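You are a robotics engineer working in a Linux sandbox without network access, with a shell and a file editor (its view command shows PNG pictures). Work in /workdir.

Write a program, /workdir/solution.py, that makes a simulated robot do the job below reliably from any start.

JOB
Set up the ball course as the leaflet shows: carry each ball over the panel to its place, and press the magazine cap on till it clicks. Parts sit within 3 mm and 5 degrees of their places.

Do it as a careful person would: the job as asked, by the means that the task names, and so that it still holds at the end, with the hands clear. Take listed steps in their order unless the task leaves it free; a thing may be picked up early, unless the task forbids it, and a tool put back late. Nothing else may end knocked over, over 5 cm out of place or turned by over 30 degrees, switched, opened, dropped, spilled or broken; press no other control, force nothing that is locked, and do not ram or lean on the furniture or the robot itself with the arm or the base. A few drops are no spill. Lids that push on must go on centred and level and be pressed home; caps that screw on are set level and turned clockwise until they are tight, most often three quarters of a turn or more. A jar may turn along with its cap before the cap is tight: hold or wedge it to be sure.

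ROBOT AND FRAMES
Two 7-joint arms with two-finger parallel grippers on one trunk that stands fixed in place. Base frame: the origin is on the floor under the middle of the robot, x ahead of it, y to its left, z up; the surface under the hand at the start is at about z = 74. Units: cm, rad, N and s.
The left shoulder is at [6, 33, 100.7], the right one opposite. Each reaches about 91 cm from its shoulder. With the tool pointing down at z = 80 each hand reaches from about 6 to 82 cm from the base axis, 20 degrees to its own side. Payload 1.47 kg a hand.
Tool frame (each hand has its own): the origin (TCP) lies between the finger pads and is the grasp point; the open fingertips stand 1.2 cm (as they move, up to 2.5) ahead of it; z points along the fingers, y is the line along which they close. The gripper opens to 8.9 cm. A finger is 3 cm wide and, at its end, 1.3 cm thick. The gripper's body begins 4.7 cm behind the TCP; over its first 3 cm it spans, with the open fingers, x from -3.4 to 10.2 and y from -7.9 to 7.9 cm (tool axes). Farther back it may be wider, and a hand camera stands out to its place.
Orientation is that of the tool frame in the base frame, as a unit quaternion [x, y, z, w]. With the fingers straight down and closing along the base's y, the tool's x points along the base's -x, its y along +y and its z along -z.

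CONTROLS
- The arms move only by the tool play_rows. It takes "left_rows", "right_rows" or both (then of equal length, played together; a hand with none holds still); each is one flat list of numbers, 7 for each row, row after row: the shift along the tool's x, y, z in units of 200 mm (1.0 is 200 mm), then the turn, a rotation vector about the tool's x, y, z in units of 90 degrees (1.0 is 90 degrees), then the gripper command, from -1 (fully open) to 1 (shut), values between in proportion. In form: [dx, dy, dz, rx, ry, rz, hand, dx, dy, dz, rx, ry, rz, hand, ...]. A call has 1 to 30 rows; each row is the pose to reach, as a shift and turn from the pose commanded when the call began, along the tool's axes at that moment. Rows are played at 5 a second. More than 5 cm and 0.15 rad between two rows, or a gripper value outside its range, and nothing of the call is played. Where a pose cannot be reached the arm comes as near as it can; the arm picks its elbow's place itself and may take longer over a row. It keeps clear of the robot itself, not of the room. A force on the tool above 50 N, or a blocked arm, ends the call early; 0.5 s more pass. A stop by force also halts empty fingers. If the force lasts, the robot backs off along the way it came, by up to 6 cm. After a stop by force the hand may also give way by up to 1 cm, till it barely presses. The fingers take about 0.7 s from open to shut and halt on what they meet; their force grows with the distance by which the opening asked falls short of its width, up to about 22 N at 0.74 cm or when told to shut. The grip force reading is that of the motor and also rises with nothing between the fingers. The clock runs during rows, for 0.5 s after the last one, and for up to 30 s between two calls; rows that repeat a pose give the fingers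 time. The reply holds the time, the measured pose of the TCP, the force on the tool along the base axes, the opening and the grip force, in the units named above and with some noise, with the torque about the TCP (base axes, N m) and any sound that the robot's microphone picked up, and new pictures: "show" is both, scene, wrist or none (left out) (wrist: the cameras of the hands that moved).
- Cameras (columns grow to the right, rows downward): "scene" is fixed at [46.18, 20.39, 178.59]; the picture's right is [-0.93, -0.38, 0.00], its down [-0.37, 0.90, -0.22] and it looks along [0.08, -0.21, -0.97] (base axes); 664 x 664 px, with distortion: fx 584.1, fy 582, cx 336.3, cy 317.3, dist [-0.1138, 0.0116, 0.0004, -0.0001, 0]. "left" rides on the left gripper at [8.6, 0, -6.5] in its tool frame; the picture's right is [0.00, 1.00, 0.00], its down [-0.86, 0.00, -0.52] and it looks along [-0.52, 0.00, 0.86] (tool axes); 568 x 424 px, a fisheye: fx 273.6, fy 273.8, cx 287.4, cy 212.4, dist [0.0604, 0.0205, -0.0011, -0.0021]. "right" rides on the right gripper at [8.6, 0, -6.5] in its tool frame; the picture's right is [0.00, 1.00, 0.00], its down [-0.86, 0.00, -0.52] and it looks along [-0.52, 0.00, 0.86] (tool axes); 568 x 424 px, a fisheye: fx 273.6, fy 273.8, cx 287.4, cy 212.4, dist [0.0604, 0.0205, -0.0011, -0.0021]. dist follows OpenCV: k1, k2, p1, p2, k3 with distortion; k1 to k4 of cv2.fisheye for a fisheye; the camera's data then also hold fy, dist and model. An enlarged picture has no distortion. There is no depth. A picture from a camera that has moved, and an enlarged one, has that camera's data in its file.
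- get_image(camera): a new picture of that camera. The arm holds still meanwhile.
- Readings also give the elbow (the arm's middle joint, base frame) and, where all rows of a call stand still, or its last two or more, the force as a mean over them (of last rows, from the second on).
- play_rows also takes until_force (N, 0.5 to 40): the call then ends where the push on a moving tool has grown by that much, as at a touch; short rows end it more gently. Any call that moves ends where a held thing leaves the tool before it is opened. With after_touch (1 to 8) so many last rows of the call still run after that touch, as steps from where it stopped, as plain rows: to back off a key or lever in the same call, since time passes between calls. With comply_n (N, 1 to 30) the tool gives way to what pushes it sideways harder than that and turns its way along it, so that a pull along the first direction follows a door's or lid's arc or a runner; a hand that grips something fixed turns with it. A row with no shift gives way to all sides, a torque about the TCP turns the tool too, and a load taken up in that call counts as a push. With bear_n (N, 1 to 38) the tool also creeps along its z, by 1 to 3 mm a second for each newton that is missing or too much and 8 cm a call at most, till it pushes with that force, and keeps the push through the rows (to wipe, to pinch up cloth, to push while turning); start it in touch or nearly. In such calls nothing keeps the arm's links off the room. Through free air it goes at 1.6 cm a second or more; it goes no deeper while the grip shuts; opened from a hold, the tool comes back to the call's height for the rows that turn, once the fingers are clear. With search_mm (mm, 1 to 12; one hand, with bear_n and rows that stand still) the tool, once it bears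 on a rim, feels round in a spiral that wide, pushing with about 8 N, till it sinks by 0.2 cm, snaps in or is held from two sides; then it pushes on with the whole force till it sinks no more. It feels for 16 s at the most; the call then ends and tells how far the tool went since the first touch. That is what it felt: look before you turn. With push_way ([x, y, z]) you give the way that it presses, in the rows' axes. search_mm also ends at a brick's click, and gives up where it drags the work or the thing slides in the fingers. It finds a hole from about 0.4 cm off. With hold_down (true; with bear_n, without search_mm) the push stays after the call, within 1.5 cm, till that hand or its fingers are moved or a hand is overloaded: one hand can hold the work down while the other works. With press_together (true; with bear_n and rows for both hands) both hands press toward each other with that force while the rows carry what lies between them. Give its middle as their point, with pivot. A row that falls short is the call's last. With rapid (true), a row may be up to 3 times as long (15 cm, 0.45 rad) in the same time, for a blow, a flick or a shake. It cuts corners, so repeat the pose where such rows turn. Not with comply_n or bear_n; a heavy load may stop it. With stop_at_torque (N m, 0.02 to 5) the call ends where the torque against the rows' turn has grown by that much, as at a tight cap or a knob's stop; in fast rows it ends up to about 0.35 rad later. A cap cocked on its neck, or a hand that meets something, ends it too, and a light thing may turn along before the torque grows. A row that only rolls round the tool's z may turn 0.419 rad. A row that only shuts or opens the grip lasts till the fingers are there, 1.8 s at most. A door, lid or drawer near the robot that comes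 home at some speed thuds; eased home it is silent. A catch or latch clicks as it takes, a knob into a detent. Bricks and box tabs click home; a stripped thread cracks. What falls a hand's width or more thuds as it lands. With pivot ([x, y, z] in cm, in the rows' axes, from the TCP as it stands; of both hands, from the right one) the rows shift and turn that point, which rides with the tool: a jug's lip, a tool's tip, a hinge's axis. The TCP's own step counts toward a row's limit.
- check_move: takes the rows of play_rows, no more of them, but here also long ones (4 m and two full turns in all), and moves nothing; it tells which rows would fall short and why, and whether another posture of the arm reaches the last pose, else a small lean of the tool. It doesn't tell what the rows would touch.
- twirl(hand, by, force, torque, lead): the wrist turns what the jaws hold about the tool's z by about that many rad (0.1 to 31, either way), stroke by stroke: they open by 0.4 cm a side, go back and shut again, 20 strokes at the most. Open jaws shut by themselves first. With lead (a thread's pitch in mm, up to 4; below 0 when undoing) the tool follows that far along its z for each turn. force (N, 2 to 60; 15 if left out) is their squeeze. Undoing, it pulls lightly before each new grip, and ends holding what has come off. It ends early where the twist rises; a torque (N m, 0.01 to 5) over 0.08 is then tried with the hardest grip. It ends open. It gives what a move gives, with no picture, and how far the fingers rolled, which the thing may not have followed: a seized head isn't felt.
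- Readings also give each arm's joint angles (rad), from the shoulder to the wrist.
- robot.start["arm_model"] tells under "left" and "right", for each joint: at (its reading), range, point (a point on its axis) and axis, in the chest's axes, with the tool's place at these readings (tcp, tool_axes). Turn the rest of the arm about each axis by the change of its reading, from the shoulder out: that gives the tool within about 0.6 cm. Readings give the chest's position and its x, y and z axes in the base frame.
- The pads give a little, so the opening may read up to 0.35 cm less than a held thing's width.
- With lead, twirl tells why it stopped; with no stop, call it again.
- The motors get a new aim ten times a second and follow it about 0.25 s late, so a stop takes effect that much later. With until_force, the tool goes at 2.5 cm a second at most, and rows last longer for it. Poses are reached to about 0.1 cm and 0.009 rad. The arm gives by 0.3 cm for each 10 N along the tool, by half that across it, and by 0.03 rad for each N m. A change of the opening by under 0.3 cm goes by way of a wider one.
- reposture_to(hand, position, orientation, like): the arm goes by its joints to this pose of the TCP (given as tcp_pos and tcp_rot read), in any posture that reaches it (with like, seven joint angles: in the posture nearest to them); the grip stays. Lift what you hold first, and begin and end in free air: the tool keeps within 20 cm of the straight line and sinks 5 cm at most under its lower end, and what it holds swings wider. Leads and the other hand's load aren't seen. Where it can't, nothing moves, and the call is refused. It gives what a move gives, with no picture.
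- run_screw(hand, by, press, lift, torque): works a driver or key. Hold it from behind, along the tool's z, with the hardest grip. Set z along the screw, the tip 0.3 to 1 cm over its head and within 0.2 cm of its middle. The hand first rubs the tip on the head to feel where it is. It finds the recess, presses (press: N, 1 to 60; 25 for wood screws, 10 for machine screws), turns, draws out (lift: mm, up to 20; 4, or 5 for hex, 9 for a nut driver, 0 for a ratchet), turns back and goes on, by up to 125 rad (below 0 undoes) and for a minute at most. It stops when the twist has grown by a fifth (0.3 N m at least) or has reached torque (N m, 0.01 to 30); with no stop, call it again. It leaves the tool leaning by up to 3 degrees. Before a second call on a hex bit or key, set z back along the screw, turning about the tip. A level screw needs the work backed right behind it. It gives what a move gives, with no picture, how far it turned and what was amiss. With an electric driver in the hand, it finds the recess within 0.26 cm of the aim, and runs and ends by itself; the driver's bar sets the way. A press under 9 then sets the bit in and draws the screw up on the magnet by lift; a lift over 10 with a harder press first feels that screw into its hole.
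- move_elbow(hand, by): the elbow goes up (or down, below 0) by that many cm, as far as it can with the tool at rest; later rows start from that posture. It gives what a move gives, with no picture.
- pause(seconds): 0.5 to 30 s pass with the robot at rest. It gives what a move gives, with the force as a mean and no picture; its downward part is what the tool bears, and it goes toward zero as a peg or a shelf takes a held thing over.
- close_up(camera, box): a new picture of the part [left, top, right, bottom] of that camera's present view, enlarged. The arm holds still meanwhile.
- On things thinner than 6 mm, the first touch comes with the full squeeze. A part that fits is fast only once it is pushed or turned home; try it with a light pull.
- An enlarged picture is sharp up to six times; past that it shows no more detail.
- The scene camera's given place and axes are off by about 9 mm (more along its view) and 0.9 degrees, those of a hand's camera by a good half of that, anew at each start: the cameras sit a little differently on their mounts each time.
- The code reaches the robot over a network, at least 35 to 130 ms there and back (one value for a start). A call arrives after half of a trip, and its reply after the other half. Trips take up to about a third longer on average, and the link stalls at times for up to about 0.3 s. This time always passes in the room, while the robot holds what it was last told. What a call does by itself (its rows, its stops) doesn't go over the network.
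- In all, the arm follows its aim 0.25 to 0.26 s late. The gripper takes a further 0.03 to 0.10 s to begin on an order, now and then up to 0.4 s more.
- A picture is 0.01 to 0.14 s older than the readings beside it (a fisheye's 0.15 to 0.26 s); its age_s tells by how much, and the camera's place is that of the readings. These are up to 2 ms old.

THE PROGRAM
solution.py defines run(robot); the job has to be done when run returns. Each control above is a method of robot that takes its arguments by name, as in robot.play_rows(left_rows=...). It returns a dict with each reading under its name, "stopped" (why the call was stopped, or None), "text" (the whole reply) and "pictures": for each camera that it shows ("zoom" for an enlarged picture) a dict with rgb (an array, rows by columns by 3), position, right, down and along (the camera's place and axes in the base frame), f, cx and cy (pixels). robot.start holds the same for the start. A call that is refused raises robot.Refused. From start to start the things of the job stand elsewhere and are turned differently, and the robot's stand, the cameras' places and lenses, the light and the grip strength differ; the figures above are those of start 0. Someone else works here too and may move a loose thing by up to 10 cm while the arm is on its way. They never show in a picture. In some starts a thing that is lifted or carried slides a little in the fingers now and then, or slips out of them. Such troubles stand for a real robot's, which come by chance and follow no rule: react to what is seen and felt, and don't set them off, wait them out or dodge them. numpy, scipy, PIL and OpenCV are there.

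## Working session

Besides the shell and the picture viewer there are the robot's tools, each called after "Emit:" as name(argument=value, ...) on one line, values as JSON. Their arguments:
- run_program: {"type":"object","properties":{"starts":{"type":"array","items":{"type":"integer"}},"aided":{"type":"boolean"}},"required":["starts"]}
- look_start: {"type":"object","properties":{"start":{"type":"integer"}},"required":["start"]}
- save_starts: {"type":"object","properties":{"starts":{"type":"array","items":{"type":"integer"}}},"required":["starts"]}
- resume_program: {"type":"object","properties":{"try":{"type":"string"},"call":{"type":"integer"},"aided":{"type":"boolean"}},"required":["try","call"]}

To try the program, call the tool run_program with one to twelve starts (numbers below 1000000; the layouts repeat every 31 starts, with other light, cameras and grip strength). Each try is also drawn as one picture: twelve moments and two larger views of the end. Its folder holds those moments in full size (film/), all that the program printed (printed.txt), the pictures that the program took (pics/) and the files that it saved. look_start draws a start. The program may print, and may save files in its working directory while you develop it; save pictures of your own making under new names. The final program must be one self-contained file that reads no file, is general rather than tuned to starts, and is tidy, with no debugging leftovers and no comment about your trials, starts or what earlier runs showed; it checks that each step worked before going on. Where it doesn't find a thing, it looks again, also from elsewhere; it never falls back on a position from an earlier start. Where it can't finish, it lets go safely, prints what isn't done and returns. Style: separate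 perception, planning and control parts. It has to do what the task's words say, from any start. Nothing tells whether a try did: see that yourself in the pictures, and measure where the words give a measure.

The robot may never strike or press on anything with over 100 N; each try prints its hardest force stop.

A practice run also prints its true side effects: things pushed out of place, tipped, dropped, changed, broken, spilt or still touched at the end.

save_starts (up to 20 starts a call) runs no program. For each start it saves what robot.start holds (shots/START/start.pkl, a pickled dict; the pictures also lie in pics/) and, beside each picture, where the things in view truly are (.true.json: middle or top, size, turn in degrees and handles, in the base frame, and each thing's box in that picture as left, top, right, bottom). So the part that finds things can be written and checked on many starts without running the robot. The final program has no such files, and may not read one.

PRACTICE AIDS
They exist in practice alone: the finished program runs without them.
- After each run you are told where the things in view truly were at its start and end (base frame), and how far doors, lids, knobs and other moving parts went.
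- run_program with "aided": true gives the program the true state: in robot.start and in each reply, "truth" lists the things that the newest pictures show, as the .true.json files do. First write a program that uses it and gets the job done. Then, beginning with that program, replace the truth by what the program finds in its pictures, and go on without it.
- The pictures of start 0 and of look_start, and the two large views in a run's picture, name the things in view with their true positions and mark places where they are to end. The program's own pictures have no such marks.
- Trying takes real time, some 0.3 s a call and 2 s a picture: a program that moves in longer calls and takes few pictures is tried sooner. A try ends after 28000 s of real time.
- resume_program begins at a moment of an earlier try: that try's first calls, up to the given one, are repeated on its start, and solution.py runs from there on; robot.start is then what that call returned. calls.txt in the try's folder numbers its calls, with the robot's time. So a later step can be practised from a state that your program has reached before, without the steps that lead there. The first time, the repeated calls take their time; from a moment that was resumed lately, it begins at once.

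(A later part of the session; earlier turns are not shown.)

```bash
cd /workdir; cat src/h_job.py
```

```text
class Lookout:
    """Takes the cameras where they are needed and keeps the map of the table up to date.

    A station of the left hand is the offset from the panel that it looks at, its yaw, its tilt and its distance.
    """
    WIDE = (((-8, 24, 0), 0, 33, 46), ((4, 34, 0), 25, 50, 48))
    CLOSE = (((0, 2, 3), 40, 35, 33), ((0, 2, 3), -95, 35, 33))

    def __init__(self, rig):
        self.rig, self.table, self.watcher = rig, None, None
        self.swerves = itertools.cycle((0, -1, 1))

    def travel(self, goals):
        """Takes empty hands to the given poses, over everything that is known."""
        rig, routes = self.rig, {}
        if self.watcher in goals:
            self.watcher = None
        for side, goal in goals.items():
            if not rig.tool(side).near(goal, 1, 3):
                body = [HAND_BODY, fingers(max(rig.opening(side), rig.asked_opening[side]))]
                routes[side] = Room(self.table).flight(side, [rig.tool(side), goal], body) if self.table else [goal]
        if routes:
            rig.move(routes, "quick")

    def park(self, *sides):
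        """Takes empty hands out of the way, and frees an arm that is wound up or gets stuck."""
        self.travel({side: parking(side) for side in sides})
        for side in sides:
            if self.rig.wrist_flipped(side) or not self.is_parked(side):
                self.unwind(side, parking(side))
            if not self.is_parked(side):
                raise Setback(f"the {side} arm is stuck")

    def make_way(self, side):
        """Parks the other hand, and this one too if it has been watching, as only that way back has been checked."""
        self.park(*(hand for hand in SIDES if hand != side or hand == self.watcher))

    def is_parked(self, side):
        return self.rig.tool(side).near(parking(side), 6, 25)

    def unwind(self, side, goal):
        """Takes an empty hand to the goal by a detour that unwinds the arm's joints."""
        self.travel({side: parking(side)})
        self.rig.stretch(side)
        self.travel({side: goal})

    def tour(self, middle, enlarge=False):
        """Goes round the table with both hands, a little differently each time, and returns the views."""
        rig, views, swerve = self.rig, [], next(self.swerves)

        def station(side, offset, yaw, tilt, distance):
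            target = middle + np.multiply(offset, (1, SIDES[side], 1)) + 4 * swerve * X
            return drawn_in(side, viewpoint(target, (yaw + 12 * swerve) * SIDES[side], tilt, distance))

        rig.asked_opening = dict.fromkeys(SIDES, OPEN)
        for stop in self.WIDE:
            self.travel({side: station(side, *stop) for side in SIDES})
            views += [rig.look(side) for side in SIDES]
        for side, stop in itertools.product(reversed(SIDES), self.CLOSE):
            self.travel({side: station(side, *stop), other(side): parking(other(side))})
            views.append(rig.look(side))
            if enlarge:
                views.append(rig.close_up(side, middle + grid((-8, 8), (-17, 17), [Panel.TOP])))
        self.park(*SIDES)
        return views + [rig.look("scene")]

    def find_panel(self):
        """Finds the panel, calibrates the cameras on it, and returns the plain views that were taken for that."""
        rig = self.rig
        guess, share = rough_panel(rig.start_views())
        rig.shift({side: max(110 - rig.tool(side).p[2], 0) * Z for side in SIDES}, "quick", rest=0)
        for _ in range(3):
            if share < 0.3:
                self.travel({side: stance((40, 22 * sign, 115), 0, 35) for side, sign in SIDES.items()})
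                guess, share = rough_panel([rig.look(camera) for camera in rig.cameras])
            if guess is not None:
                views = self.tour(guess.p, enlarge=True)
                panel, agreeing = calibrate(views, guess)
                if all(sum(view.camera.name == side for view in agreeing) >= 3 for side in SIDES):
                    self.table = Table(panel)
                    return [view for view in views if view.plain and (view.camera.name in SIDES or view in agreeing)]
            share = 0.0
        raise Setback("the panel was not found")

    def search(self, views, things):
        """Looks for the things all over the table, first where they were last seen and where they belong."""
        table = self.table
        search = Search(table, views, table.panel.p[:2] + (8, -8), (42, 62))
        for thing in things:
            hints = [table.poses.pop(thing)] if thing in table.poses else []
            hints += [step.target(table) for step in STEPS
                      if step.thing is thing and step.carrier in table.poses and not step.fall]
            if thing is PARTS_RACK and PLATE in table.poses:
                hints += [table.poses[PLATE] @ spin @ PartsRack.SLOT.inverse() for spin in spins(180)]
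            pose = search.find(thing, hints)
            if pose is not None:
                table.poses[thing] = pose

    def survey(self):
        self.search(self.find_panel(), (LEAFLET, BINDER, BALL_RACK, PLATE, PARTS_RACK, *PARTS[1:]))

    def take_stock(self):
        """Looks round the table, makes sure of what has been placed and finds everything else anew."""
        table = self.table
        self.park(*SIDES)
        for step in open_steps(table)[:1]:
            if step.fall:
                self.peek(step, "left")
        views, settled = self.tour(table.panel.p), set()
        for step in reversed(STEPS):
            if step.is_done(table):
                vouched_for = step.fall or step.thing in settled
                if vouched_for or table.examine(step.thing, [table.poses[step.thing]], views, 0).edges > 0.3:
                    settled |= {step.thing, step.carrier}
        if open_steps(table) or not settled >= set(PARTS):
            self.search(views, [thing for thing in (BALL_RACK, PARTS_RACK, *PARTS) if thing not in settled])

    def check_around(self, side, thing):
        """Looks from above whether the thing and its loose neighbours have been moved. Returns those that have."""
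        table, view, moved = self.table, self.rig.look(side), []
        middle, loose = table.poses[thing].p, [step.thing for step in open_steps(table)]
        for near in [thing] + [t for t in loose if t is not thing and t in table.poses]:
            before = table.poses[near]
            if near is thing or np.linalg.norm(before.p - middle) < 26 and table.shows(near, view):
                sighting = table.examine(near, [before], [view], 0.44)
                if near is thing and sighting.plausible:
                    table.poses[near] = sighting.pose
                elif near is thing or sighting.edges < 0.3:
                    pose = Search(table, [view], before.p[:2], (20, 20)).find(near)
                    if pose is not None:
                        table.poses[near] = pose
                        moved += [] if pose.near(before, 0.5, 360) else [near]
        return moved

    def pinpoint(self, side, thing):
        """Measures a loose thing from close by, in an enlarged view or a plain one. Returns whether it is there."""
        table, before = self.table, self.table.poses[thing]
        for enlarged in (True, False):
            view = self.rig.close_up(side, before(thing.skin)) if enlarged else self.rig.look(side)
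            sighting = table.examine(thing, [before], [view], 0.66, STANDING)
            if sighting.plausible:
                table.poses[thing] = sighting.pose
                if thing is CAP and is_reversed(sighting.pose, view):
                    table.poses[CAP] = sighting.pose @ CAP.upside_down
                    raise Setback("the cap lies the other way round")
                return True
        return False

    def watch(self, side, seat, holder):
        """Brings the free hand's camera to the side of the seat, if its arm can get there and back."""
        for tool in itertools.islice(plan_watch(self.table, side, seat, holder), 5):
            if self.rig.can_follow(side, [tool, parking(side)]):
                self.rig.asked_opening[side] = OPEN
                self.travel({side: tool})
                self.watcher = side
                return

    def close_ups(self, side, thing, pose):
        return [self.rig.close_up(camera, pose(thing.skin), 1.5) for camera in (side, self.watcher) if camera]

    def measure_grip(self, side, thing, grip):
        """The held thing's pose in the tool frame."""
        tool = self.rig.tool(side)
        sighting = self.table.examine_held(thing, clamped(thing, grip), self.close_ups(side, thing, tool @ grip))
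        if sighting.edges < 0.25:
            raise Setback(f"the {thing} does not show between the fingers")
        return clamped(thing, tool.inverse() @ sighting.pose)

    def confirm(self, side, thing, left_at):
        """Notes the pose of a thing that has just been let go, if it shows there."""
        sighting = self.table.examine(thing, [left_at], self.close_ups(side, thing, left_at), 0.3, FREE)
        if sighting.plausible:
            self.table.poses[thing] = sighting.pose

    def peek(self, step, side):
        """Looks down the tube, and notes the step's ball there if it lies on top."""
        mouth, target = self.table.poses[TUBE](Tube.HEIGHT * Z), step.target(self.table)
        self.travel({side: viewpoint(mouth, azimuth(mouth - SHOULDERS[side]), 31, 20)})
        if self.table.colour_of(self.rig.look(side), target(0.8 * spokes(12))) == step.thing.colour:
            self.table.poses[step.thing] = target


class Handler:
    """Picks things up, carries them and puts them in their seats.

    While the hand on `side` holds a `thing`, `grip` is that thing's pose in the tool frame, `width` its width
    between the fingers and `origin` the seat and the stop where it can be put back.
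    """
    MOST_REGRIPS = 3

    def __init__(self, rig, lookout):
        self.rig, self.lookout, self.table = rig, lookout, lookout.table
        self.refused, self.regrips = [], Counter()
        self.side = self.thing = self.grip = self.width = self.origin = None

    @property
    def holding(self):
        return self.thing is not None and abs(self.rig.opening(self.side) - self.width + 0.1) < 0.4

    @property
    def held_pose(self):
        return self.rig.tool(self.side) @ self.grip

    def height_over(self, seat):
        return (self.held_pose.p - seat.pose.p)[2]

    def check_hold(self):
        if self.thing is not None and not self.holding:
            raise Setback(f"the {self.thing} slipped out of the fingers")

    def go(self, route, pace, stop=None, **options):
        """Moves the working hand. Returns whether a touch ended the move; raises where anything else went wrong."""
        for poses in (route, route[-1:]):
            stopped = self.rig.move({self.side: poses}, pace, **options)["stopped"]
            self.check_hold()
            if stopped and "until_force" not in options:
                break
            if stopped or self.rig.tool(self.side).near(route[-1], 1.0, 4):
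                return bool(stopped)
        self.refused.append((self.side, stop.tool if stop else route[-1]))
        raise Setback(stopped or "the arm fell short of a pose")

    def shift(self, vector, pace, **options):
        self.rig.shift({self.side: vector}, pace, **options)
        self.check_hold()

    def line_up(self, tool, point, within):
        """Takes out what a move to the tool pose has left sideways at a point of the tool frame."""
        for _ in range(3):
            error = tool(point) - self.rig.tool(self.side)(point)
            if np.hypot(*error[:2]) > within:
                self.shift(error, "slow", rest=1)

    def beyond_reach(self, plan, seat):
        """The first stop of the plan that the arm would not get to from where it is, or None."""
        side, pick = plan.side, plan.pick.tool
        if not self.rig.can_follow(side, [pick]):
            return plan.pick
        route = [pick, leaned(side, pick.shifted(10 * Z)), *self.waypoints(seat, plan.place), plan.place.tool]
        return None if self.rig.can_follow(side, route) else plan.place

    def set_out(self, seat):
        """Plans the transfer and takes the hand to high above the thing. Returns the plan."""
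        for _ in range(5):
            plan = plan_transfer(self.table, seat, self.refused)
            if plan is None:
                break
            side = self.side = plan.side
            self.lookout.make_way(side)
            self.rig.asked_opening[side] = plan.pick.opening
            self.lookout.travel({side: plan.pick.tool})
            if self.beyond_reach(plan, seat):
                self.lookout.unwind(side, plan.pick.tool)
            if not (stop := self.beyond_reach(plan, seat)):
                return plan
            self.refused.append((side, stop.tool))
        raise Setback(f"no hand can take the {seat.thing} to its place")

    def approach(self, seat):
        """Brings the open fingers right over the thing, following it if it is moved meanwhile. Returns the plan."""
        table, thing = self.table, seat.thing
        misses = 0
        for _ in range(6):
            plan, planned_at = self.set_out(seat), table.poses[thing]
            if self.lookout.check_around(self.side, thing):
                continue
            pick = plan.pick
            tool = following(thing, pick.tool, planned_at, table.poses[thing])
            top = thing.solids.placed(table.poses[thing]).bounds()[1][2]
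            over = leaned(self.side, raised(tool, [fingers(pick.opening)], top + 1.5))
            if self.go([over], "slow", pick, until_force=6):
                self.refused.append((self.side, pick.tool))
                raise Setback(f"the hand met something on its way to the {thing}")
            if self.lookout.pinpoint(self.side, thing):
                tool = following(thing, pick.tool, planned_at, table.poses[thing])
                return plan._replace(pick=pick._replace(tool=tool))
            misses += 1
            if misses == 2:
                break
        raise Setback(f"the {thing} is no longer where it was")

    def take(self, seat):
        """Picks the thing up. Returns the stop that was planned for leaving it."""
        rig, thing = self.rig, seat.thing
        plan = self.approach(seat)
        touched = self.go([plan.pick.tool.shifted(2 * Z), plan.pick.tool], "feel", plan.pick, rest=1, until_force=5)
        if touched and not rig.tool(self.side).near(plan.pick.tool, 0.25, 4):
            self.refused.append((self.side, plan.pick.tool))
            raise Setback(f"the fingers met something on their way to the {thing}")
        self.line_up(plan.pick.tool, 0 * Z, 0.12)
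        rig.set_fingers(self.side, 0)
        start = self.table.poses.pop(thing)
        self.thing, self.grip = thing, clamped(thing, rig.tool(self.side).inverse() @ start)
        self.width, self.origin = plan.width, (on_level(thing, start), plan.pick)
        if not self.holding:
            raise Setback(f"the fingers did not close on the {thing}")
        self.go([rig.tool(self.side).shifted(3 * Z)], "slow", rest=1)
        taken, self.grip = self.grip, self.lookout.measure_grip(self.side, thing, self.grip)
        aside, _, outward = (self.grip @ taken.inverse())(Z) - Z
        if (outward > 1.2 or abs(aside) > 2.0) and self.regrips[thing] < self.MOST_REGRIPS:
            self.regrips[thing] += 1
            raise Setback(f"the {thing} slid in the fingers")
        return plan.place

    def take_with_two_hands(self, seat):
        """One hand lifts the thing as it lies and holds it out, the other takes it by its top.

        Returns the stop for leaving it.
        """
        rig, thing = self.rig, seat.thing
        meeting = plan_meeting(self.table, thing, self.refused)
        stop = self.take(meeting)
        giver, taker = self.side, other(self.side)
        self.carry(meeting, stop, watched=False)
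        self.go([held_out(thing, giver, stop.tool, self.grip)], "steady")
        self.grip = self.lookout.measure_grip(giver, thing, self.grip)
        held = self.held_pose
        tool, stop = plan_takeover(self.table, seat, taker, held, rig.tool(giver))
        if tool is None or not self.pinch(taker, tool):
            raise Setback(f"the {thing} could not be handed over")
        rig.set_fingers(giver, OPEN)
        rig.shift({giver: -8 * rig.tool(giver).axis}, "slow")
        self.side, self.grip, self.width = taker, clamped(thing, rig.tool(taker).inverse() @ held), thing.width
        self.origin = seat, stop
        return stop

    def pinch(self, side, tool):
        """Shuts the free hand on the thing that is held out to it. Draws back, and tells so, if it misses."""
        rig, width = self.rig, self.thing.width
        rig.asked_opening[side] = width + 2.4
        self.lookout.travel({side: tool @ Pose(-9 * Z)})
        rig.move({side: [tool]}, "slow", until_force=4)
        if rig.tool(side).near(tool, 0.6, 4):
            rig.set_fingers(side, 0)
            if abs(rig.opening(side) - width) < 0.4:
                return True
        rig.set_fingers(side, width + 2.4)
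        rig.shift({side: -9 * tool.axis}, "slow")
        return False

    def hover(self, seat, stop):
        return leaned(self.side, stop.tool.shifted((seat.depth + 3) * Z))

    def waypoints(self, seat, stop):
        over = self.hover(seat, stop)
        return [*(leaned(self.side, Pose((*point[:2], over.p[2]), over.R)) for point in seat.by_way_of), over]

    def carry(self, seat, stop, watched=True):
        """Carries the thing, no higher than need be, to above its seat. A ball needs no watching by the other hand."""
        side = self.side
        self.lookout.park(other(side))
        route = [self.rig.tool(side), *self.waypoints(seat, stop)]
        body = [HAND_BODY, fingers(self.width), self.thing.solids.placed(self.grip)]
        level = max(lowest(tool, body) for tool in (route[0], route[-1]))
        self.go(Room(self.table).flight(side, route, body, level) + route[-1:], "steady", stop)
        if watched and not isinstance(self.thing, Ball):
            self.lookout.watch(other(side), seat, stop.tool)

    def aim(self, seat, stop):
        """Looks how the thing sits in the fingers. Returns the stop that seats it."""
        for _ in range(4):
            self.grip = self.lookout.measure_grip(self.side, self.thing, self.grip)
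            planned, stop = stop, plan_place(self.table, seat, self.side, self.grip, stop)
            if stop is None:
                raise Setback(f"the {self.thing} has turned too far in the fingers")
            if stop.tool.near(planned.tool, 1.0, 4):
                break
            if stop.tool.near(planned.tool, 8, 30):
                self.go([self.hover(seat, stop)], "slow", stop)
            else:
                self.carry(seat, stop)
        return stop

    def lower(self, seat, stop, goal):
        """Leads the thing into its seat and pushes it home, unless it catches on the way in."""
        first, *lead = lead_in(seat, goal)
        self.go([first], "slow", stop, rest=1)
        self.line_up(first, self.grip.p, 0.06)
        if seat.depth > 1:
            if self.go(lead, "creep", stop, rest=0, until_force=7):
                return
            self.go([goal.shifted(0.4 * Z)], "feel", stop, rest=0, until_force=10)
        beyond = 0.5 + 0.06 * seat.push if seat.push else 0.0
        self.shift(-(self.height_over(seat) + beyond) * Z, "creep", rest=1, until_force=seat.push or 4)

    def is_seated(self, seat):
        if isinstance(self.thing, Ball):
            return self.height_over(seat) < (1.2 if seat.push else 2.0)
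        self.grip = self.lookout.measure_grip(self.side, self.thing, self.grip)
        return is_at(self.thing, self.held_pose, seat.pose, *((0.6, 15) if self.thing is CAP else (0.35, 4.5)))

    def put(self, seat, stop):
        """Seats the thing, lets go of it and raises the hand. Returns where the thing was left.

        What has clicked on is never lifted again, as it would take its carrier along.
        """
        clicks = self.rig.clicks
        for aside in (0 * X, 0 * X, 0 * X, *(0.15 * spokes(4))):
            stop = self.aim(seat, stop)
            self.lower(seat, stop, stop.tool.shifted(aside))
            if self.rig.clicks > clicks or self.is_seated(seat):
                break
            self.shift((seat.depth + 2 - self.height_over(seat)) * Z, "slow")
        else:
            raise Setback(f"the {self.thing} did not go in")
        left_at = seat.pose if self.rig.clicks > clicks else self.held_pose
        self.rig.set_fingers(self.side, stop.opening)
        self.thing = None
        self.go([leaned(self.side, self.rig.tool(self.side).shifted(rise * Z)) for rise in (3.5, 7)], "slow")
        return left_at

    def press_cap(self):
        """Presses on the middle of the cap with the shut fingertips."""
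        self.side, stop = plan_press(self.table)
        if stop is None:
            raise Setback("no hand can press the cap")
        self.lookout.make_way(self.side)
        self.rig.asked_opening[self.side] = 0.0
        self.lookout.travel({self.side: stop.tool})
        if not self.rig.can_follow(self.side, [stop.tool]):
            self.lookout.unwind(self.side, stop.tool)
        self.go([stop.tool.shifted(1.5 * Z)], "slow", stop)
        self.shift(-4.0 * Z, "creep", rest=1, until_force=28)
        self.go([stop.tool.shifted(2 * Z)], "slow", stop, rest=0)
        self.rig.asked_opening[self.side] = OPEN
        self.go([leaned(self.side, stop.tool.shifted(7 * Z))], "slow", stop)

    def clear_out(self):
        """After a setback: puts back what is still held, opens the fingers and raises the hand."""
        rig = self.rig
        if self.holding:
            seat, stop = self.origin
            if np.hypot(*(self.held_pose.p - seat.pose.p)[:2]) > 1.5:
                with suppress(Setback):
                    self.carry(seat, stop)
                    self.table.poses[seat.thing] = self.put(seat, stop)
            if self.holding:
                rig.shift({self.side: -(self.height_over(seat) + 1) * Z}, "feel", until_force=4)
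                self.table.poses[seat.thing] = seat.pose
        if self.side:
            rig.set_fingers(self.side, min(OPEN, max(rig.opening(self.side), rig.asked_opening[self.side] - 1.5) + 1.5))
            rig.shift({self.side: 3 * Z}, "slow", rest=0)
        self.thing = None


# ======================================================================================
# The job
# ======================================================================================

def attempt(action, *arguments):
    """Tells whether the action went through. No trouble may keep the hands from letting go safely afterwards."""
    try:
        action(*arguments)
    except Exception as trouble:
        print(f"Setback: {trouble}.")
        return False
    return True


class Job:
    """Works through the leaflet's steps."""
    MOST_TRIES = 8
    MOST_CLEARINGS = 5

    def __init__(self, robot):
        self.rig = Rig(robot)
        self.lookout = Lookout(self.rig)
        self.handler = None
        self.clearings = 0
        self.cap_pressed = False

    @property
    def table(self):
        return self.lookout.table

    def is_done(self, step):
        return self.table is not None and step.is_done(self.table) and (step.thing is not CAP or self.cap_pressed)

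    def to_do(self):
        return [step for step in STEPS if not self.is_done(step)]

    def make_room(self):
        """Moves things that are, or will be, hard to get at or in the way to the bare table."""
        handler = self.handler
        while self.clearings < self.MOST_CLEARINGS and (seat := plan_clearing(self.table, handler.refused)):
            self.clearings += 1
            stop = handler.take(seat)
            handler.carry(seat, stop)
            self.lookout.confirm(handler.side, seat.thing, handler.put(seat, stop))
            if seat.thing not in self.table.poses:
                raise Setback(f"the {seat.thing} has not stayed where it was put")

    def bring(self, step):
        """Takes the step's thing to its place and looks whether it is there."""
        handler, thing = self.handler, step.thing
        if thing not in self.table.poses:
            raise Setback(f"the {thing} was not found")
        self.make_room()
        seat = step.seat(self.table)
        take = handler.take_with_two_hands if takes_two_hands(thing, self.table.poses[thing]) else handler.take
        stop = take(seat)
        handler.carry(seat, stop)
        left_at = handler.put(seat, stop)
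        if step.fall:
            self.lookout.peek(step, handler.side)
        else:
            self.lookout.confirm(handler.side, thing, left_at)

    def close_magazine(self, step):
        """Puts the cap on, and presses it once more if it has not clicked or does not sit right."""
        if not step.is_done(self.table, 2.0, 20):
            clicks = self.rig.clicks
            self.bring(step)
            self.cap_pressed = self.rig.clicks > clicks
        if not self.is_done(step) and step.is_done(self.table, 2.0, 20):
            self.handler.press_cap()
            self.cap_pressed = True
            del self.table.poses[CAP]
            self.lookout.confirm(self.handler.side, CAP, step.target(self.table))

    def take_step(self, step):
        if step.thing is CAP:
            self.close_magazine(step)
        else:
            self.bring(step)
        if not self.is_done(step):
            raise Setback(f"the {step.thing} does not show at its place")

    def work(self):
        """Takes the open steps in their order, and looks everything over after a setback and at the end."""
        tries = Counter()
        while (steps := self.to_do()) and tries[steps[0].thing] < self.MOST_TRIES:
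            tries[steps[0].thing] += 1
            if not attempt(self.take_step, steps[0]):
                attempt(self.handler.clear_out)
            elif self.to_do():
                continue
            attempt(self.lookout.take_stock)

    def run(self):
        """Returns the things that are not at their places in the end."""
        if attempt(self.lookout.survey):
            self.handler = Handler(self.rig, self.lookout)
            self.work()
        return [step.thing for step in self.to_do()]


def run(robot):
    left = Job(robot).run()
    print("Not in place: " + ", ".join(map(str, left)) if left else "The ball course is set up.")
```

```bash
cd /workdir; cat src/e_kin.py; cat src/f_plan.py
```

```text
# ======================================================================================
# Planning
# ======================================================================================

SHOULDERS = {"left": np.array([6, 33, 100.7]), "right": np.array([6, -33, 100.7])}
SIDES = {"left": 1, "right": -1}
DOWNWARD = np.diag([1.0, -1.0, -1.0])
WRIST_BACK, WRIST_OFFSET, ARM_SPAN = 24.7, 7.6, 63.5
MOST_TWIST = 125
MOST_COST = 30.0


def other(side):
    return "left" if side == "right" else "right"


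def stance(position, yaw, tilt=0.0, roll=0.0):
    """A tool pose. The camera is on the yaw side; with tilt the fingers point that way, raising the camera."""
    return Pose(position, turn(Z, yaw) @ turn(X, roll) @ turn(Y, -tilt) @ DOWNWARD)


def stance_of(side, pose, twist=0.0):
    """Position, yaw, tilt and roll of a tool pose, with the yaw nearest to the given twist of the wrist."""
    yaw, roll, pitch = Rotation.from_matrix(pose.R @ DOWNWARD).as_euler("ZXY", degrees=True)
    about = azimuth(pose.p - SHOULDERS[side]) + twist
    return np.r_[pose.p, about + wrap(yaw - about), -pitch, roll]


def wrist_of(side, position, axis):
    """Where the forearm ends when the arm is stretched toward a tool at this position with this z axis."""
    hub = position - WRIST_BACK * axis
    inward = SHOULDERS[side] - hub
    return hub + WRIST_OFFSET * unit(inward - (inward * axis).sum(-1, keepdims=True) * axis)


def reach_left(side, position, axis):
    """How many cm the arm has to spare there."""
    distance = np.linalg.norm(wrist_of(side, position, axis) - SHOULDERS[side], axis=-1)
    return np.minimum(ARM_SPAN - distance, (distance - 13) / 2)


def drawn_in(side, pose):
    """The pose, brought toward the shoulder as far as it takes to reach it."""
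    inward = unit((SHOULDERS[side] - pose.p) * [1, 1, 0])
    for _ in range(40):
        if reach_left(side, pose.p, pose.axis) > 1:
            break
        pose = pose.shifted(inward)
    return pose


def leaned(side, pose):
    """The pose, leaned away from the shoulder as far as it takes to reach it."""
    lean = turn(unit(np.cross(pose.p - SHOULDERS[side], Z)), 1)
    for _ in range(30):
        if reach_left(side, pose.p, pose.axis) > 0.5:
            break
        pose = Pose(pose.p, lean @ pose.R)
    return drawn_in(side, pose) if reach_left(side, pose.p, pose.axis) < 0 else pose


def viewpoint(target, yaw, tilt, distance):
    """The tool pose from which the hand's camera faces the target."""
    camera = stance((0, 0, 0), yaw, tilt) @ CAMERA_MOUNT
    return stance(target - distance * camera.axis - camera.p, yaw, tilt)


def parking(side):
    return stance((30, 46 * SIDES[side], 110), 0, 10)


def sweep(corners, step, swing):
    """Poses through a list of stances, at most `step` cm and `swing` degrees apart, slowing down at each."""
    stances = []
    for a, b in zip(corners, corners[1:]):
        effort = max(np.linalg.norm(b[:3] - a[:3]) / step, abs(b[3:] - a[3:]).sum() / swing)
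        if effort > 0.5:
            pace = np.r_[0.5, np.ones(int(np.ceil(effort)) - 1), 0.5]
            stances += [a + share * (b - a) for share in np.cumsum(pace) / pace.sum()]
        elif effort > 0.02:
            stances.append(b)
    return [stance(s[:3], *s[3:]) for s in stances or corners[-1:]]


class Seat(NamedTuple):
    """Where the hand is to leave a thing.

    `depth` is how far above that the thing comes clear of its holder, `push` how hard to push it there,
    `by_way_of` lists points that it has to pass over, and `sides` the hands that may bring it.
    """
    thing: Thing
    pose: Pose
    depth: float
    push: float
    by_way_of: tuple = ()
    sides: tuple = tuple(SIDES)


def on_level(thing, pose):
    """A seat on the table or on a rack."""
    return Seat(thing, pose, 0.6, 3.0) if isinstance(thing, Ball) else Seat(thing, pose, 2.0, 6.0)


class Step(NamedTuple):
    """A step of the leaflet: the thing's place on its carrier, and how far it is to fall there from the hand."""
    thing: Thing
    carrier: Thing
    place: Pose
    depth: float
    push: float
    fall: float = 0.0

    def target(self, table):
        return table.poses[self.carrier] @ self.place

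    def seat(self, table):
        over_panel = (table.panel(2 * Y),) if isinstance(self.thing, Ball) else ()
        return Seat(self.thing, self.target(table) @ Pose(self.fall * Z), self.depth, self.push, over_panel)

    def is_done(self, table, cm=0.35, degrees=4.5):
        known = self.thing in table.poses and self.carrier in table.poses
        return known and is_at(self.thing, table.poses[self.thing], self.target(table), cm, degrees)


def is_at(thing, pose, target, cm, degrees):
    lean = 0 if isinstance(thing, Ball) else angle_between(pose.axis, target.axis)
    return np.linalg.norm(pose(thing.middle) - target(thing.middle)) < cm and lean < degrees


def in_tube(ball, layer):
    height = (2 * layer + 1) * Ball.RADIUS
    return Step(ball, TUBE, Pose(height * Z), 0.6, 0.0, Tube.HEIGHT + 1.4 - height)


def on_stand(ball, stand):
    return Step(ball, stand, Pose((stand.height + np.sqrt(Ball.RADIUS ** 2 - Stand.HOLLOW ** 2)) * Z), 0.6, 3.0)


def in_socket(thing, mouth, depth=Panel.SOCKET_DEPTH):
    return Step(thing, PANEL, Pose(mouth - depth * Z), depth, 8.0)


STEPS = (in_socket(PLATE, Panel.GUIDE_MOUTH, Panel.GUIDE_MOUTH[2] - Panel.TOP),
         in_socket(TUBE, Panel.TUBE_MOUTH),
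         in_tube(BLACK, 0), in_tube(WHITE, 1), in_tube(RED, 2),
         Step(CAP, TUBE, Pose((Tube.HEIGHT - Cap.SKIRT) * Z), Cap.SKIRT, 20.0),
         in_socket(SHORT_STAND, Panel.NEAR_MOUTH), in_socket(TALL_STAND, Panel.FAR_MOUTH),
         on_stand(ORANGE, SHORT_STAND), on_stand(GREEN, TALL_STAND))


def open_steps(table):
    return [step for step in STEPS if not step.is_done(table)]


class Stop(NamedTuple):
    """A tool pose at which to take or leave a thing, how wide the fingers open there and how much room they have."""
    cost: float
    tool: Pose
    opening: float
    gap: float


class Transfer(NamedTuple):
    """Which hand is to carry a thing, the thing's width between its fingers, and where it takes and leaves it."""
    cost: float
    side: str
    width: float
    pick: Stop
    place: Stop

    @property
    def roomy(self):
        return self.pick.gap > 0.45


def spins(step):
    return [Pose(R=turn(Z, yaw)) for yaw in range(0, 360, step)]


class Hold(NamedTuple):
    """A tool pose in a thing's frame, the thing's width between the fingers there, and what speaks against it."""
    tool: Pose
    width: float
    drawback: float


def hold(frame, width, bite, tilt=0.0, aside=0.0, drawback=0.0):
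    """The hold from above a frame whose origin lies `bite` behind the fingertips and `aside` off the pads' middle."""
    return Hold(frame @ stance(0 * Z, 0, tilt) @ Pose((-aside, 0, bite - tip_reach(width))), width, drawback)


def by_top_edge(along, tilt=0.0):
    return hold(Pose((along, 0, Plate.HEIGHT - 1.2)), Plate.width, 1.8, tilt, drawback=0.4 * abs(along))


def by_top(thing, tilt):
    """The usual hold on a round part. The fingertips stay above the cap's lower edge however the hand is tilted."""
    if thing is CAP:
        height = 0.35 + 0.85 * np.sin(np.radians(abs(tilt)))
        return hold(Pose(height * Z), thing.width, 0, tilt, -0.7 * np.clip(tilt / 15, -1, 1))
    if thing is TUBE:
        return hold(Pose((thing.HEIGHT - 1.8) * Z), thing.width, 1.6, tilt)
    return hold(Pose(thing.handle), thing.width, 1.3, tilt)


def holds_of(thing):
    """The ways to hold a thing, and the turns that leave the thing as it is."""
    tilts = (0, 7, 14, 21, 30, 40, 50, 60, 70, 80, 90, -10, -25, -45, -60, -75, -90)
    if isinstance(thing, Ball):
        return ([hold(Pose(), thing.width, 0.9)],
                [spin @ Pose(R=turn(Y, -tilt) @ turn(X, roll)) for spin in spins(10)
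                 for tilt in (0, 6, 12, 18, 25, 32, 40, -10) for roll in (0, -11, 11)])
    if thing is PLATE:
        pinches = [by_top_edge(along, tilt) for along in (0, 2.5, -2.5) for tilt in (0, 10, 20, -10, -20)]
        spans = [hold(Pose((along, 0, thing.HEIGHT / 2), turn(X, roll)), thing.HEIGHT, bite, drawback=3 - 20 * bite)
                 for along in (3.2, -3.2, 4.6, -4.6, 1.8, -1.8) for roll in (90, -90) for bite in (0.15, 0.0)]
        return pinches + spans, spins(180)
    if thing is CAP:
        upright = [by_top(thing, tilt) for tilt in (0, 6, 12, 18, 24, 30, 36, -8, -16)]
        upturned = [way._replace(tool=thing.upside_down @ way.tool) for way in upright]
        on_edge = [hold(Pose(thing.handle), thing.width, 1.0, tilt) for tilt in (60, 70, 80, 90, -45, -60, -75)]
        return upright + upturned + on_edge, spins(10)
    holds = [by_top(thing, tilt) for tilt in tilts]
    if isinstance(thing, Stand):
        holds += [hold(Pose(thing.handle, turn(X, roll)), thing.CUP_HEIGHT, -0.95, drawback=3.0) for roll in (90, -90)]
        holds += [hold(Pose(1.4 * Z, DOWNWARD), 2 * thing.STEM, 1.3, tilt) for tilt in (0, 10, 20, 30, 40, -10)]
    return holds, spins(10)


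def forearm(side, tool):
    """Roughly the room that the forearm takes."""
    wrist = wrist_of(side, tool.p, tool.axis)
    return cylinder(5.5, (-4, 25)).placed(Pose(wrist, aligning(Z, SHOULDERS[side] - wrist)))


def raised(tool, body, level):
    """The tool pose, lifted till no part of the body is below the level."""
    return tool.shifted(max(0.0, level - lowest(tool, body)) * Z)


class Room:
    """What the hand has to keep clear of. At CRUISE it clears whatever may stand loose on the table."""
    CRUISE = TABLE + 15.0
    FAR = 2.0

    def __init__(self, table, without=None, more=()):
        self.clouds = [pose(thing.skin) for thing, pose in table.poses.items() if thing is not without] + list(more)
        self.lows, self.highs = np.array([(cloud.min(0), cloud.max(0)) for cloud in self.clouds]).swapaxes(0, 1)

    def gaps(self, side, tool, body):
        """How far the body (a list of solids in the tool frame) and the forearm keep from each thing and the table."""
        return self.gaps_of([part.placed(tool) for part in body] + [forearm(side, tool)])

    def gaps_of(self, all_solids):
        """Like gaps, for a list of solids in the base frame."""
        gaps = np.full(len(self.clouds) + 1, self.FAR)
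        for solids in all_solids:
            low, high = solids.bounds()
            gaps[-1] = min(gaps[-1], 2 * (low[2] - TABLE))
            low, high = low - self.FAR, high + self.FAR
            for i in np.flatnonzero(((self.highs > low) & (self.lows < high)).all(1)):
                near = self.clouds[i][((self.clouds[i] > low) & (self.clouds[i] < high)).all(1)]
                gaps[i] = solids.distance(near).min(initial=gaps[i])
        return gaps

    def flight(self, side, tools, body, level=CRUISE):
        """A clear route over the given tool poses, on which the body stays at this level or higher."""
        best = (-np.inf, None)
        for height in np.arange(level, max(level + 1, self.CRUISE + 19), 1.5):
            route = [leaned(side, raised(tool, body, height)) for tool in tools]
            samples = sweep([stance_of(side, tool) for tool in route], 3.0, 15.0)
            gap = min(self.gaps(side, tool, body).min() for tool in samples)
            if gap > best[0] + 0.1:
                best = gap, route
            if gap >= self.FAR:
                break
        return best[1]


def posture_costs(side, tools, rise):
    """How awkward each pose is for the arm, which must be able to rise from it; infinite where it cannot be taken."""
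    position, axes = np.array([tool.p for tool in tools]), np.array([tool.R for tool in tools])
    spare = np.minimum(*(reach_left(side, position + lift * Z, axes[:, :, 2]) for lift in (0, rise)))
    outward, heading = position - SHOULDERS[side], np.cross(Z, axes[:, :, 1])
    twist = abs(wrap(np.degrees(np.arctan2(heading[:, 1], heading[:, 0]) - np.arctan2(outward[:, 1], outward[:, 0]))))
    tilt = np.degrees(np.arccos(np.clip(-axes[:, 2, 2], -1, 1)))
    roll = np.degrees(np.arcsin(np.clip(abs(axes[:, 2, 1]), 0, 1)))
    crossing = ramp(-SIDES[side] * position[:, 1], 12, 40)
    costs = (1 - ramp(spare, 0.5, 5)) ** 2 + 1.5 * (twist / MOST_TWIST) ** 3 + tilt / 40 + roll / 15 + crossing
    return np.where((spare > 0.5) & (twist < MOST_TWIST) & (tilt < 92) & (roll < 25), costs, np.inf)


def best_stop(room, side, tools, rise, openings, bound=MOST_COST, drawbacks=0.0):
    """The best of some tool poses, if it costs less than the bound. `openings` lists (cost, opening) to choose from."""
    best, costs = None, posture_costs(side, tools, rise) + drawbacks
    bodies = [[HAND_BODY, fingers(opening)] for _, opening in openings]
    for rank, i in enumerate(np.argsort(costs)):
        if costs[i] >= bound or best and rank > 50 * best.cost:
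            break
        for (extra, opening), body in zip(openings, bodies):
            if costs[i] + extra < bound:
                gaps = room.gaps(side, tools[i], body)
                total = costs[i] + extra + 3 * ((1 - gaps / room.FAR) ** 2).sum()
                if gaps.min() > 0.15 and total < bound:
                    best, bound = Stop(total, tools[i], opening, gaps.min()), total - 0.1
    return best


def plan_transfer(table, seat, refused=(), any_roomy=False):
    """Chooses the arm and the tool poses that take a thing to its seat, or returns None.

    `refused` lists sides and tool poses that have turned out not to work. With `any_roomy` the search ends
    at the first plan that leaves the fingers room.
    """
    thing, start = seat.thing, table.poses[seat.thing]
    room, (holds, turns), best = Room(table, thing), holds_of(thing), None
    lifting_gap = room.gaps_of([thing.solids.placed(start.shifted(3.5 * Z))]).min()
    if isinstance(thing, Ball):
        start = Pose(start.p)

    def stop(side, pose, way, rise, openings, bound, drawback=0.0):
        tools = [pose @ spin @ way for spin in turns]
        failed = [any(side == hand and tool.near(tried, 1.0, 20) for hand, tried in refused) for tool in tools]
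        return best_stop(room, side, tools, rise, openings, bound, drawback + np.where(failed, np.inf, 0.0))

    for (way, width, drawback), side in itertools.product(holds, seat.sides):
        bound = best.cost if best else MOST_COST
        narrow, usual, wide = np.minimum(width + np.array([1.2, 1.5, 2.4]), OPEN)
        pick = stop(side, start, way, 4.0, [(0, wide), (0.8, narrow)], bound, drawback)
        place = pick and stop(side, seat.pose, way, seat.depth + 2, [(0, usual)], bound - pick.cost)
        if place:
            best = Transfer(pick.cost + place.cost, side, width, pick._replace(gap=min(pick.gap, lifting_gap)), place)
            if any_roomy and best.roomy:
                break
    return best


def takes_two_hands(thing, pose):
    """Tells whether the thing lies so that the hand that picks it up cannot seat it."""
    return is_lying(thing, pose) if thing is PLATE else not isinstance(thing, Ball) and pose.axis[2] < -0.7


def plan_meeting(table, thing, refused):
    """The seat in mid-air to which a hand best lifts the fallen plate or an upturned part, to hand it over."""
    seats = []
    for side, sign in SIDES.items():
        middle = Pose((46, 0, 100), turn(X, 90 * sign)) if thing is PLATE else Pose((46, 0, 109), DOWNWARD)
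        seats.append(Seat(thing, middle @ Pose(-thing.middle), 0.0, 0.0, sides=(side,)))
    return min(seats, key=lambda seat: plan.cost if (plan := plan_transfer(table, seat, refused)) else np.inf)


def held_out(thing, side, tool, grip):
    """The pose in which a hand holds a thing out to the other one, top first and so that the fingers can cross."""
    sign = SIDES[side]
    if thing is PLATE:
        return stance(tool.p, 0, 0, -45 * sign)
    return squared_up(thing, stance(tool.p, -90 * sign, 90, -45 * sign), grip, Pose(tool.p, turn(X, 90 * sign)))


def plan_takeover(table, seat, side, held, holder):
    """Where a hand takes a thing by its top, across the fingers at `holder`, and the stop that then seats it."""
    thing, turns = seat.thing, holds_of(seat.thing)[1]

    def merit(tool):
        return np.linalg.norm(tool.p - holder.p) + tool.R[0, 0] - 20 * abs(tool.R[:, 1] @ holder.R[:, 1])

    for tilt in (0, 10, -10, 20, -20, 30):
        ways = [by_top_edge(along, tilt) for along in (2.5, -2.5)] if thing is PLATE else [by_top(thing, tilt)]
        tool = max((held @ spin @ way.tool for spin in turns for way in ways), key=merit)
        seating = [seat.pose @ spin @ held.inverse() @ tool for spin in turns]
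        if stop := best_stop(Room(table), side, seating, seat.depth + 2, [(0, thing.width + 1.5)]):
            return tool, stop
    return None, None


def will_have_room(table, step, refused):
    """Tells whether the hand will get at the step's thing easily once the steps before it are done."""
    for earlier in itertools.takewhile(lambda other_step: other_step is not step, STEPS):
        if not earlier.is_done(table):
            table = table.with_thing(earlier.thing, earlier.target(table))
    plan = plan_transfer(table, step.seat(table), refused, any_roomy=True)
    return plan is not None and plan.roomy


def free_spots(table, thing, radius):
    """A few places on the bare table, beside or in front of the panel, that lie that far from everything else."""
    spots = table.panel(grid(np.arange(radius - 23, 7, 2), np.arange(-44, 39, 2), [0]))
    room = np.minimum(table.solids(without=[thing]).distance(spots + Z), 10) - 0.01 * abs(spots[:, 1])
    chosen = []
    for spot in spots[np.argsort(-room)][:np.count_nonzero(room > radius)]:
        if len(chosen) < 3 and all(np.linalg.norm(spot - taken) > 15 for taken in chosen):
            chosen.append(spot)
    return chosen


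def stopovers(table, thing, refused):
    """Seats on the bare table that a hand can take the thing to: upright or, if it lies, lying another way round."""
    lying = is_lying(thing, table.poses[thing])
    poses = [thing.rests[0][0].shifted(spot) for spot in free_spots(table, thing, 5)]
    poses += [rest.shifted(spot) for spot in free_spots(table, thing, 8) for rest in thing.rests[-1][::6] if lying]
    for seat in (on_level(thing, pose) for pose in poses):
        plan = plan_transfer(table, seat, refused, any_roomy=True)
        if plan and (plan.roomy or lying):
            yield seat


def plan_clearing(table, refused):
    """A seat on the bare table for a thing that would be hard to get at in its turn or is in another's way, or None."""
    steps = [step for step in STEPS if step.thing in table.poses and not step.is_done(table, 2.0, 20)
             and not takes_two_hands(step.thing, table.poses[step.thing])]
    for number, step in enumerate(steps):
        if will_have_room(table, step, refused):
            continue
        for mover in steps[number:]:
            if mover.thing is not PLATE and table.poses[mover.thing].near(table.poses[step.thing], 14, 360):
                for seat in stopovers(table, mover.thing, refused):
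                    after = table.with_thing(mover.thing, seat.pose)
                    if all(will_have_room(after, helped, refused) for helped in (step, mover)):
                        return seat
    return None


def plan_watch(table, side, seat, holder):
    """Yields, best first, where the free hand may stand to see a thing from the side while the other hand seats it."""
    arm = join([join([HAND_BODY, fingers(seat.thing.width)]).placed(holder), forearm(other(side), holder)])
    room = Room(table, more=[arm._replace(half=arm.half + 4.0).skin(3.0)])
    screens = join([table.solids(without=[TUBE]), arm])
    points = seat.pose(seat.thing.skin[::7]) + 0.5 * seat.depth * Z
    tools, drawbacks = [], []
    for bearing, slant in itertools.product(range(0, 360, 15), (52, 62)):
        sight, facing = turn(Z, bearing) @ turn(Y, -slant) @ -Z, stance((0, 0, 0), bearing, slant + 9)
        tool = facing.shifted(points.mean(0) - 30 * sight - facing(CAMERA_MOUNT.p))
        tool = raised(tool, [HAND_BODY, fingers(OPEN)], Room.CRUISE)
        hidden = screens.hides(points, tool(CAMERA_MOUNT.p)).mean()
        cramped = 1 - ramp(np.linalg.norm(wrist_of(side, tool.p, tool.axis) - SHOULDERS[side]), 20, 32)
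        tools.append(tool)
        drawbacks.append(4 * hidden + 3 * (1 - abs(sight @ holder.R[:, 1])) + 3 * cramped)
    while stop := best_stop(room, side, tools, 0.0, [(0, OPEN)], drawbacks=np.array(drawbacks)):
        yield stop.tool
        drawbacks = np.where([tool.near(stop.tool, 10, 20) for tool in tools], np.inf, drawbacks)


def plan_press(table):
    """The arm, and the tool pose that sets its shut fingertips on the middle of the cap."""
    top, room = table.poses[CAP](Cap.HEIGHT * Z), Room(table, CAP)
    tools = [stance(top, yaw, tilt) @ Pose((1.55 if tilt else 0, 0, -tip_reach(0)))
             for yaw in range(0, 360, 15) for tilt in (0, 8, 16, 24, 32)]
    stops = {side: best_stop(room, side, tools, 3.0, [(0, 0.0)]) for side in SIDES}
    side = min(SIDES, key=lambda side: stops[side].cost if stops[side] else np.inf)
    return side, stops[side]


def clamped(thing, grip):
    """The pose in the tool frame that the closing fingers give a thing: centred and square between the pads."""
    if not isinstance(thing, Ball):
        normal = grip.R[:, 1] if thing is PLATE and abs(grip.R[1, 1]) > 0.7 else grip.axis
        grip = Pose(R=aligning(normal, normal * (Y if abs(normal[1]) > 0.7 else X + Z))) @ grip
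    return grip.shifted(-grip(thing.handle) * Y)


def following(thing, tool, before, after):
    """The tool pose, turned no more than need be, that stands to the thing at `after` as `tool` did at `before`."""
    return squared_up(thing, tool, tool.inverse() @ before, after)


def squared_up(thing, tool, grip, goal):
    """The tool pose nearest to the given one that puts the held thing at the goal."""
    held = tool @ grip
    if isinstance(thing, Ball):
        correction = np.eye(3)
    elif thing is PLATE:
        correction = max((goal.R @ spin.R @ held.R.T for spin in spins(180)), key=np.trace)
    else:
        correction = aligning(held.axis, goal.axis)
    return Pose(goal.p - correction @ tool.R @ grip.p, correction @ tool.R)


def plan_place(table, seat, side, grip, planned):
    """The stop that seats a thing as it now sits in the fingers, or None. The planned one is kept if it still does."""
    room, kept = Room(table, seat.thing), squared_up(seat.thing, planned.tool, grip, seat.pose)
    in_reach = reach_left(side, kept.p + seat.depth * Z, kept.axis) > -0.3
    if in_reach and room.gaps(side, kept, [HAND_BODY, fingers(planned.opening)]).min() > 0:
        return planned._replace(tool=kept)
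    way = Pose(-grip.p @ DOWNWARD, DOWNWARD) if isinstance(seat.thing, Ball) else grip.inverse()
    tools = [seat.pose @ spin @ way for spin in holds_of(seat.thing)[1]]
    return best_stop(room, side, tools, seat.depth + 1, [(0, planned.opening)])


def lead_in(seat, goal):
    """The tool poses that lead a thing from just over its holder into it; the tool seats it at `goal`.

    The plate goes in with one corner first, and leans that on its guide while the other corner follows.
    """
    if seat.thing is not PLATE:
        return [goal.shifted((seat.depth + z) * Z) for z in (0.4, -0.5)]
    corner, lean = -6 * X, turn(Y, -4)
    path = [Pose(corner + (x, 0, seat.depth + z), lean) @ Pose(-corner)
            for x, z in ((0.17, 0.4), (0.17, -0.5), (-0.16, -0.5), (-0.12, -1.3))]
    return [seat.pose @ pose @ seat.pose.inverse() @ goal for pose in (*path, Pose((seat.depth - 1.3) * Z))]
```

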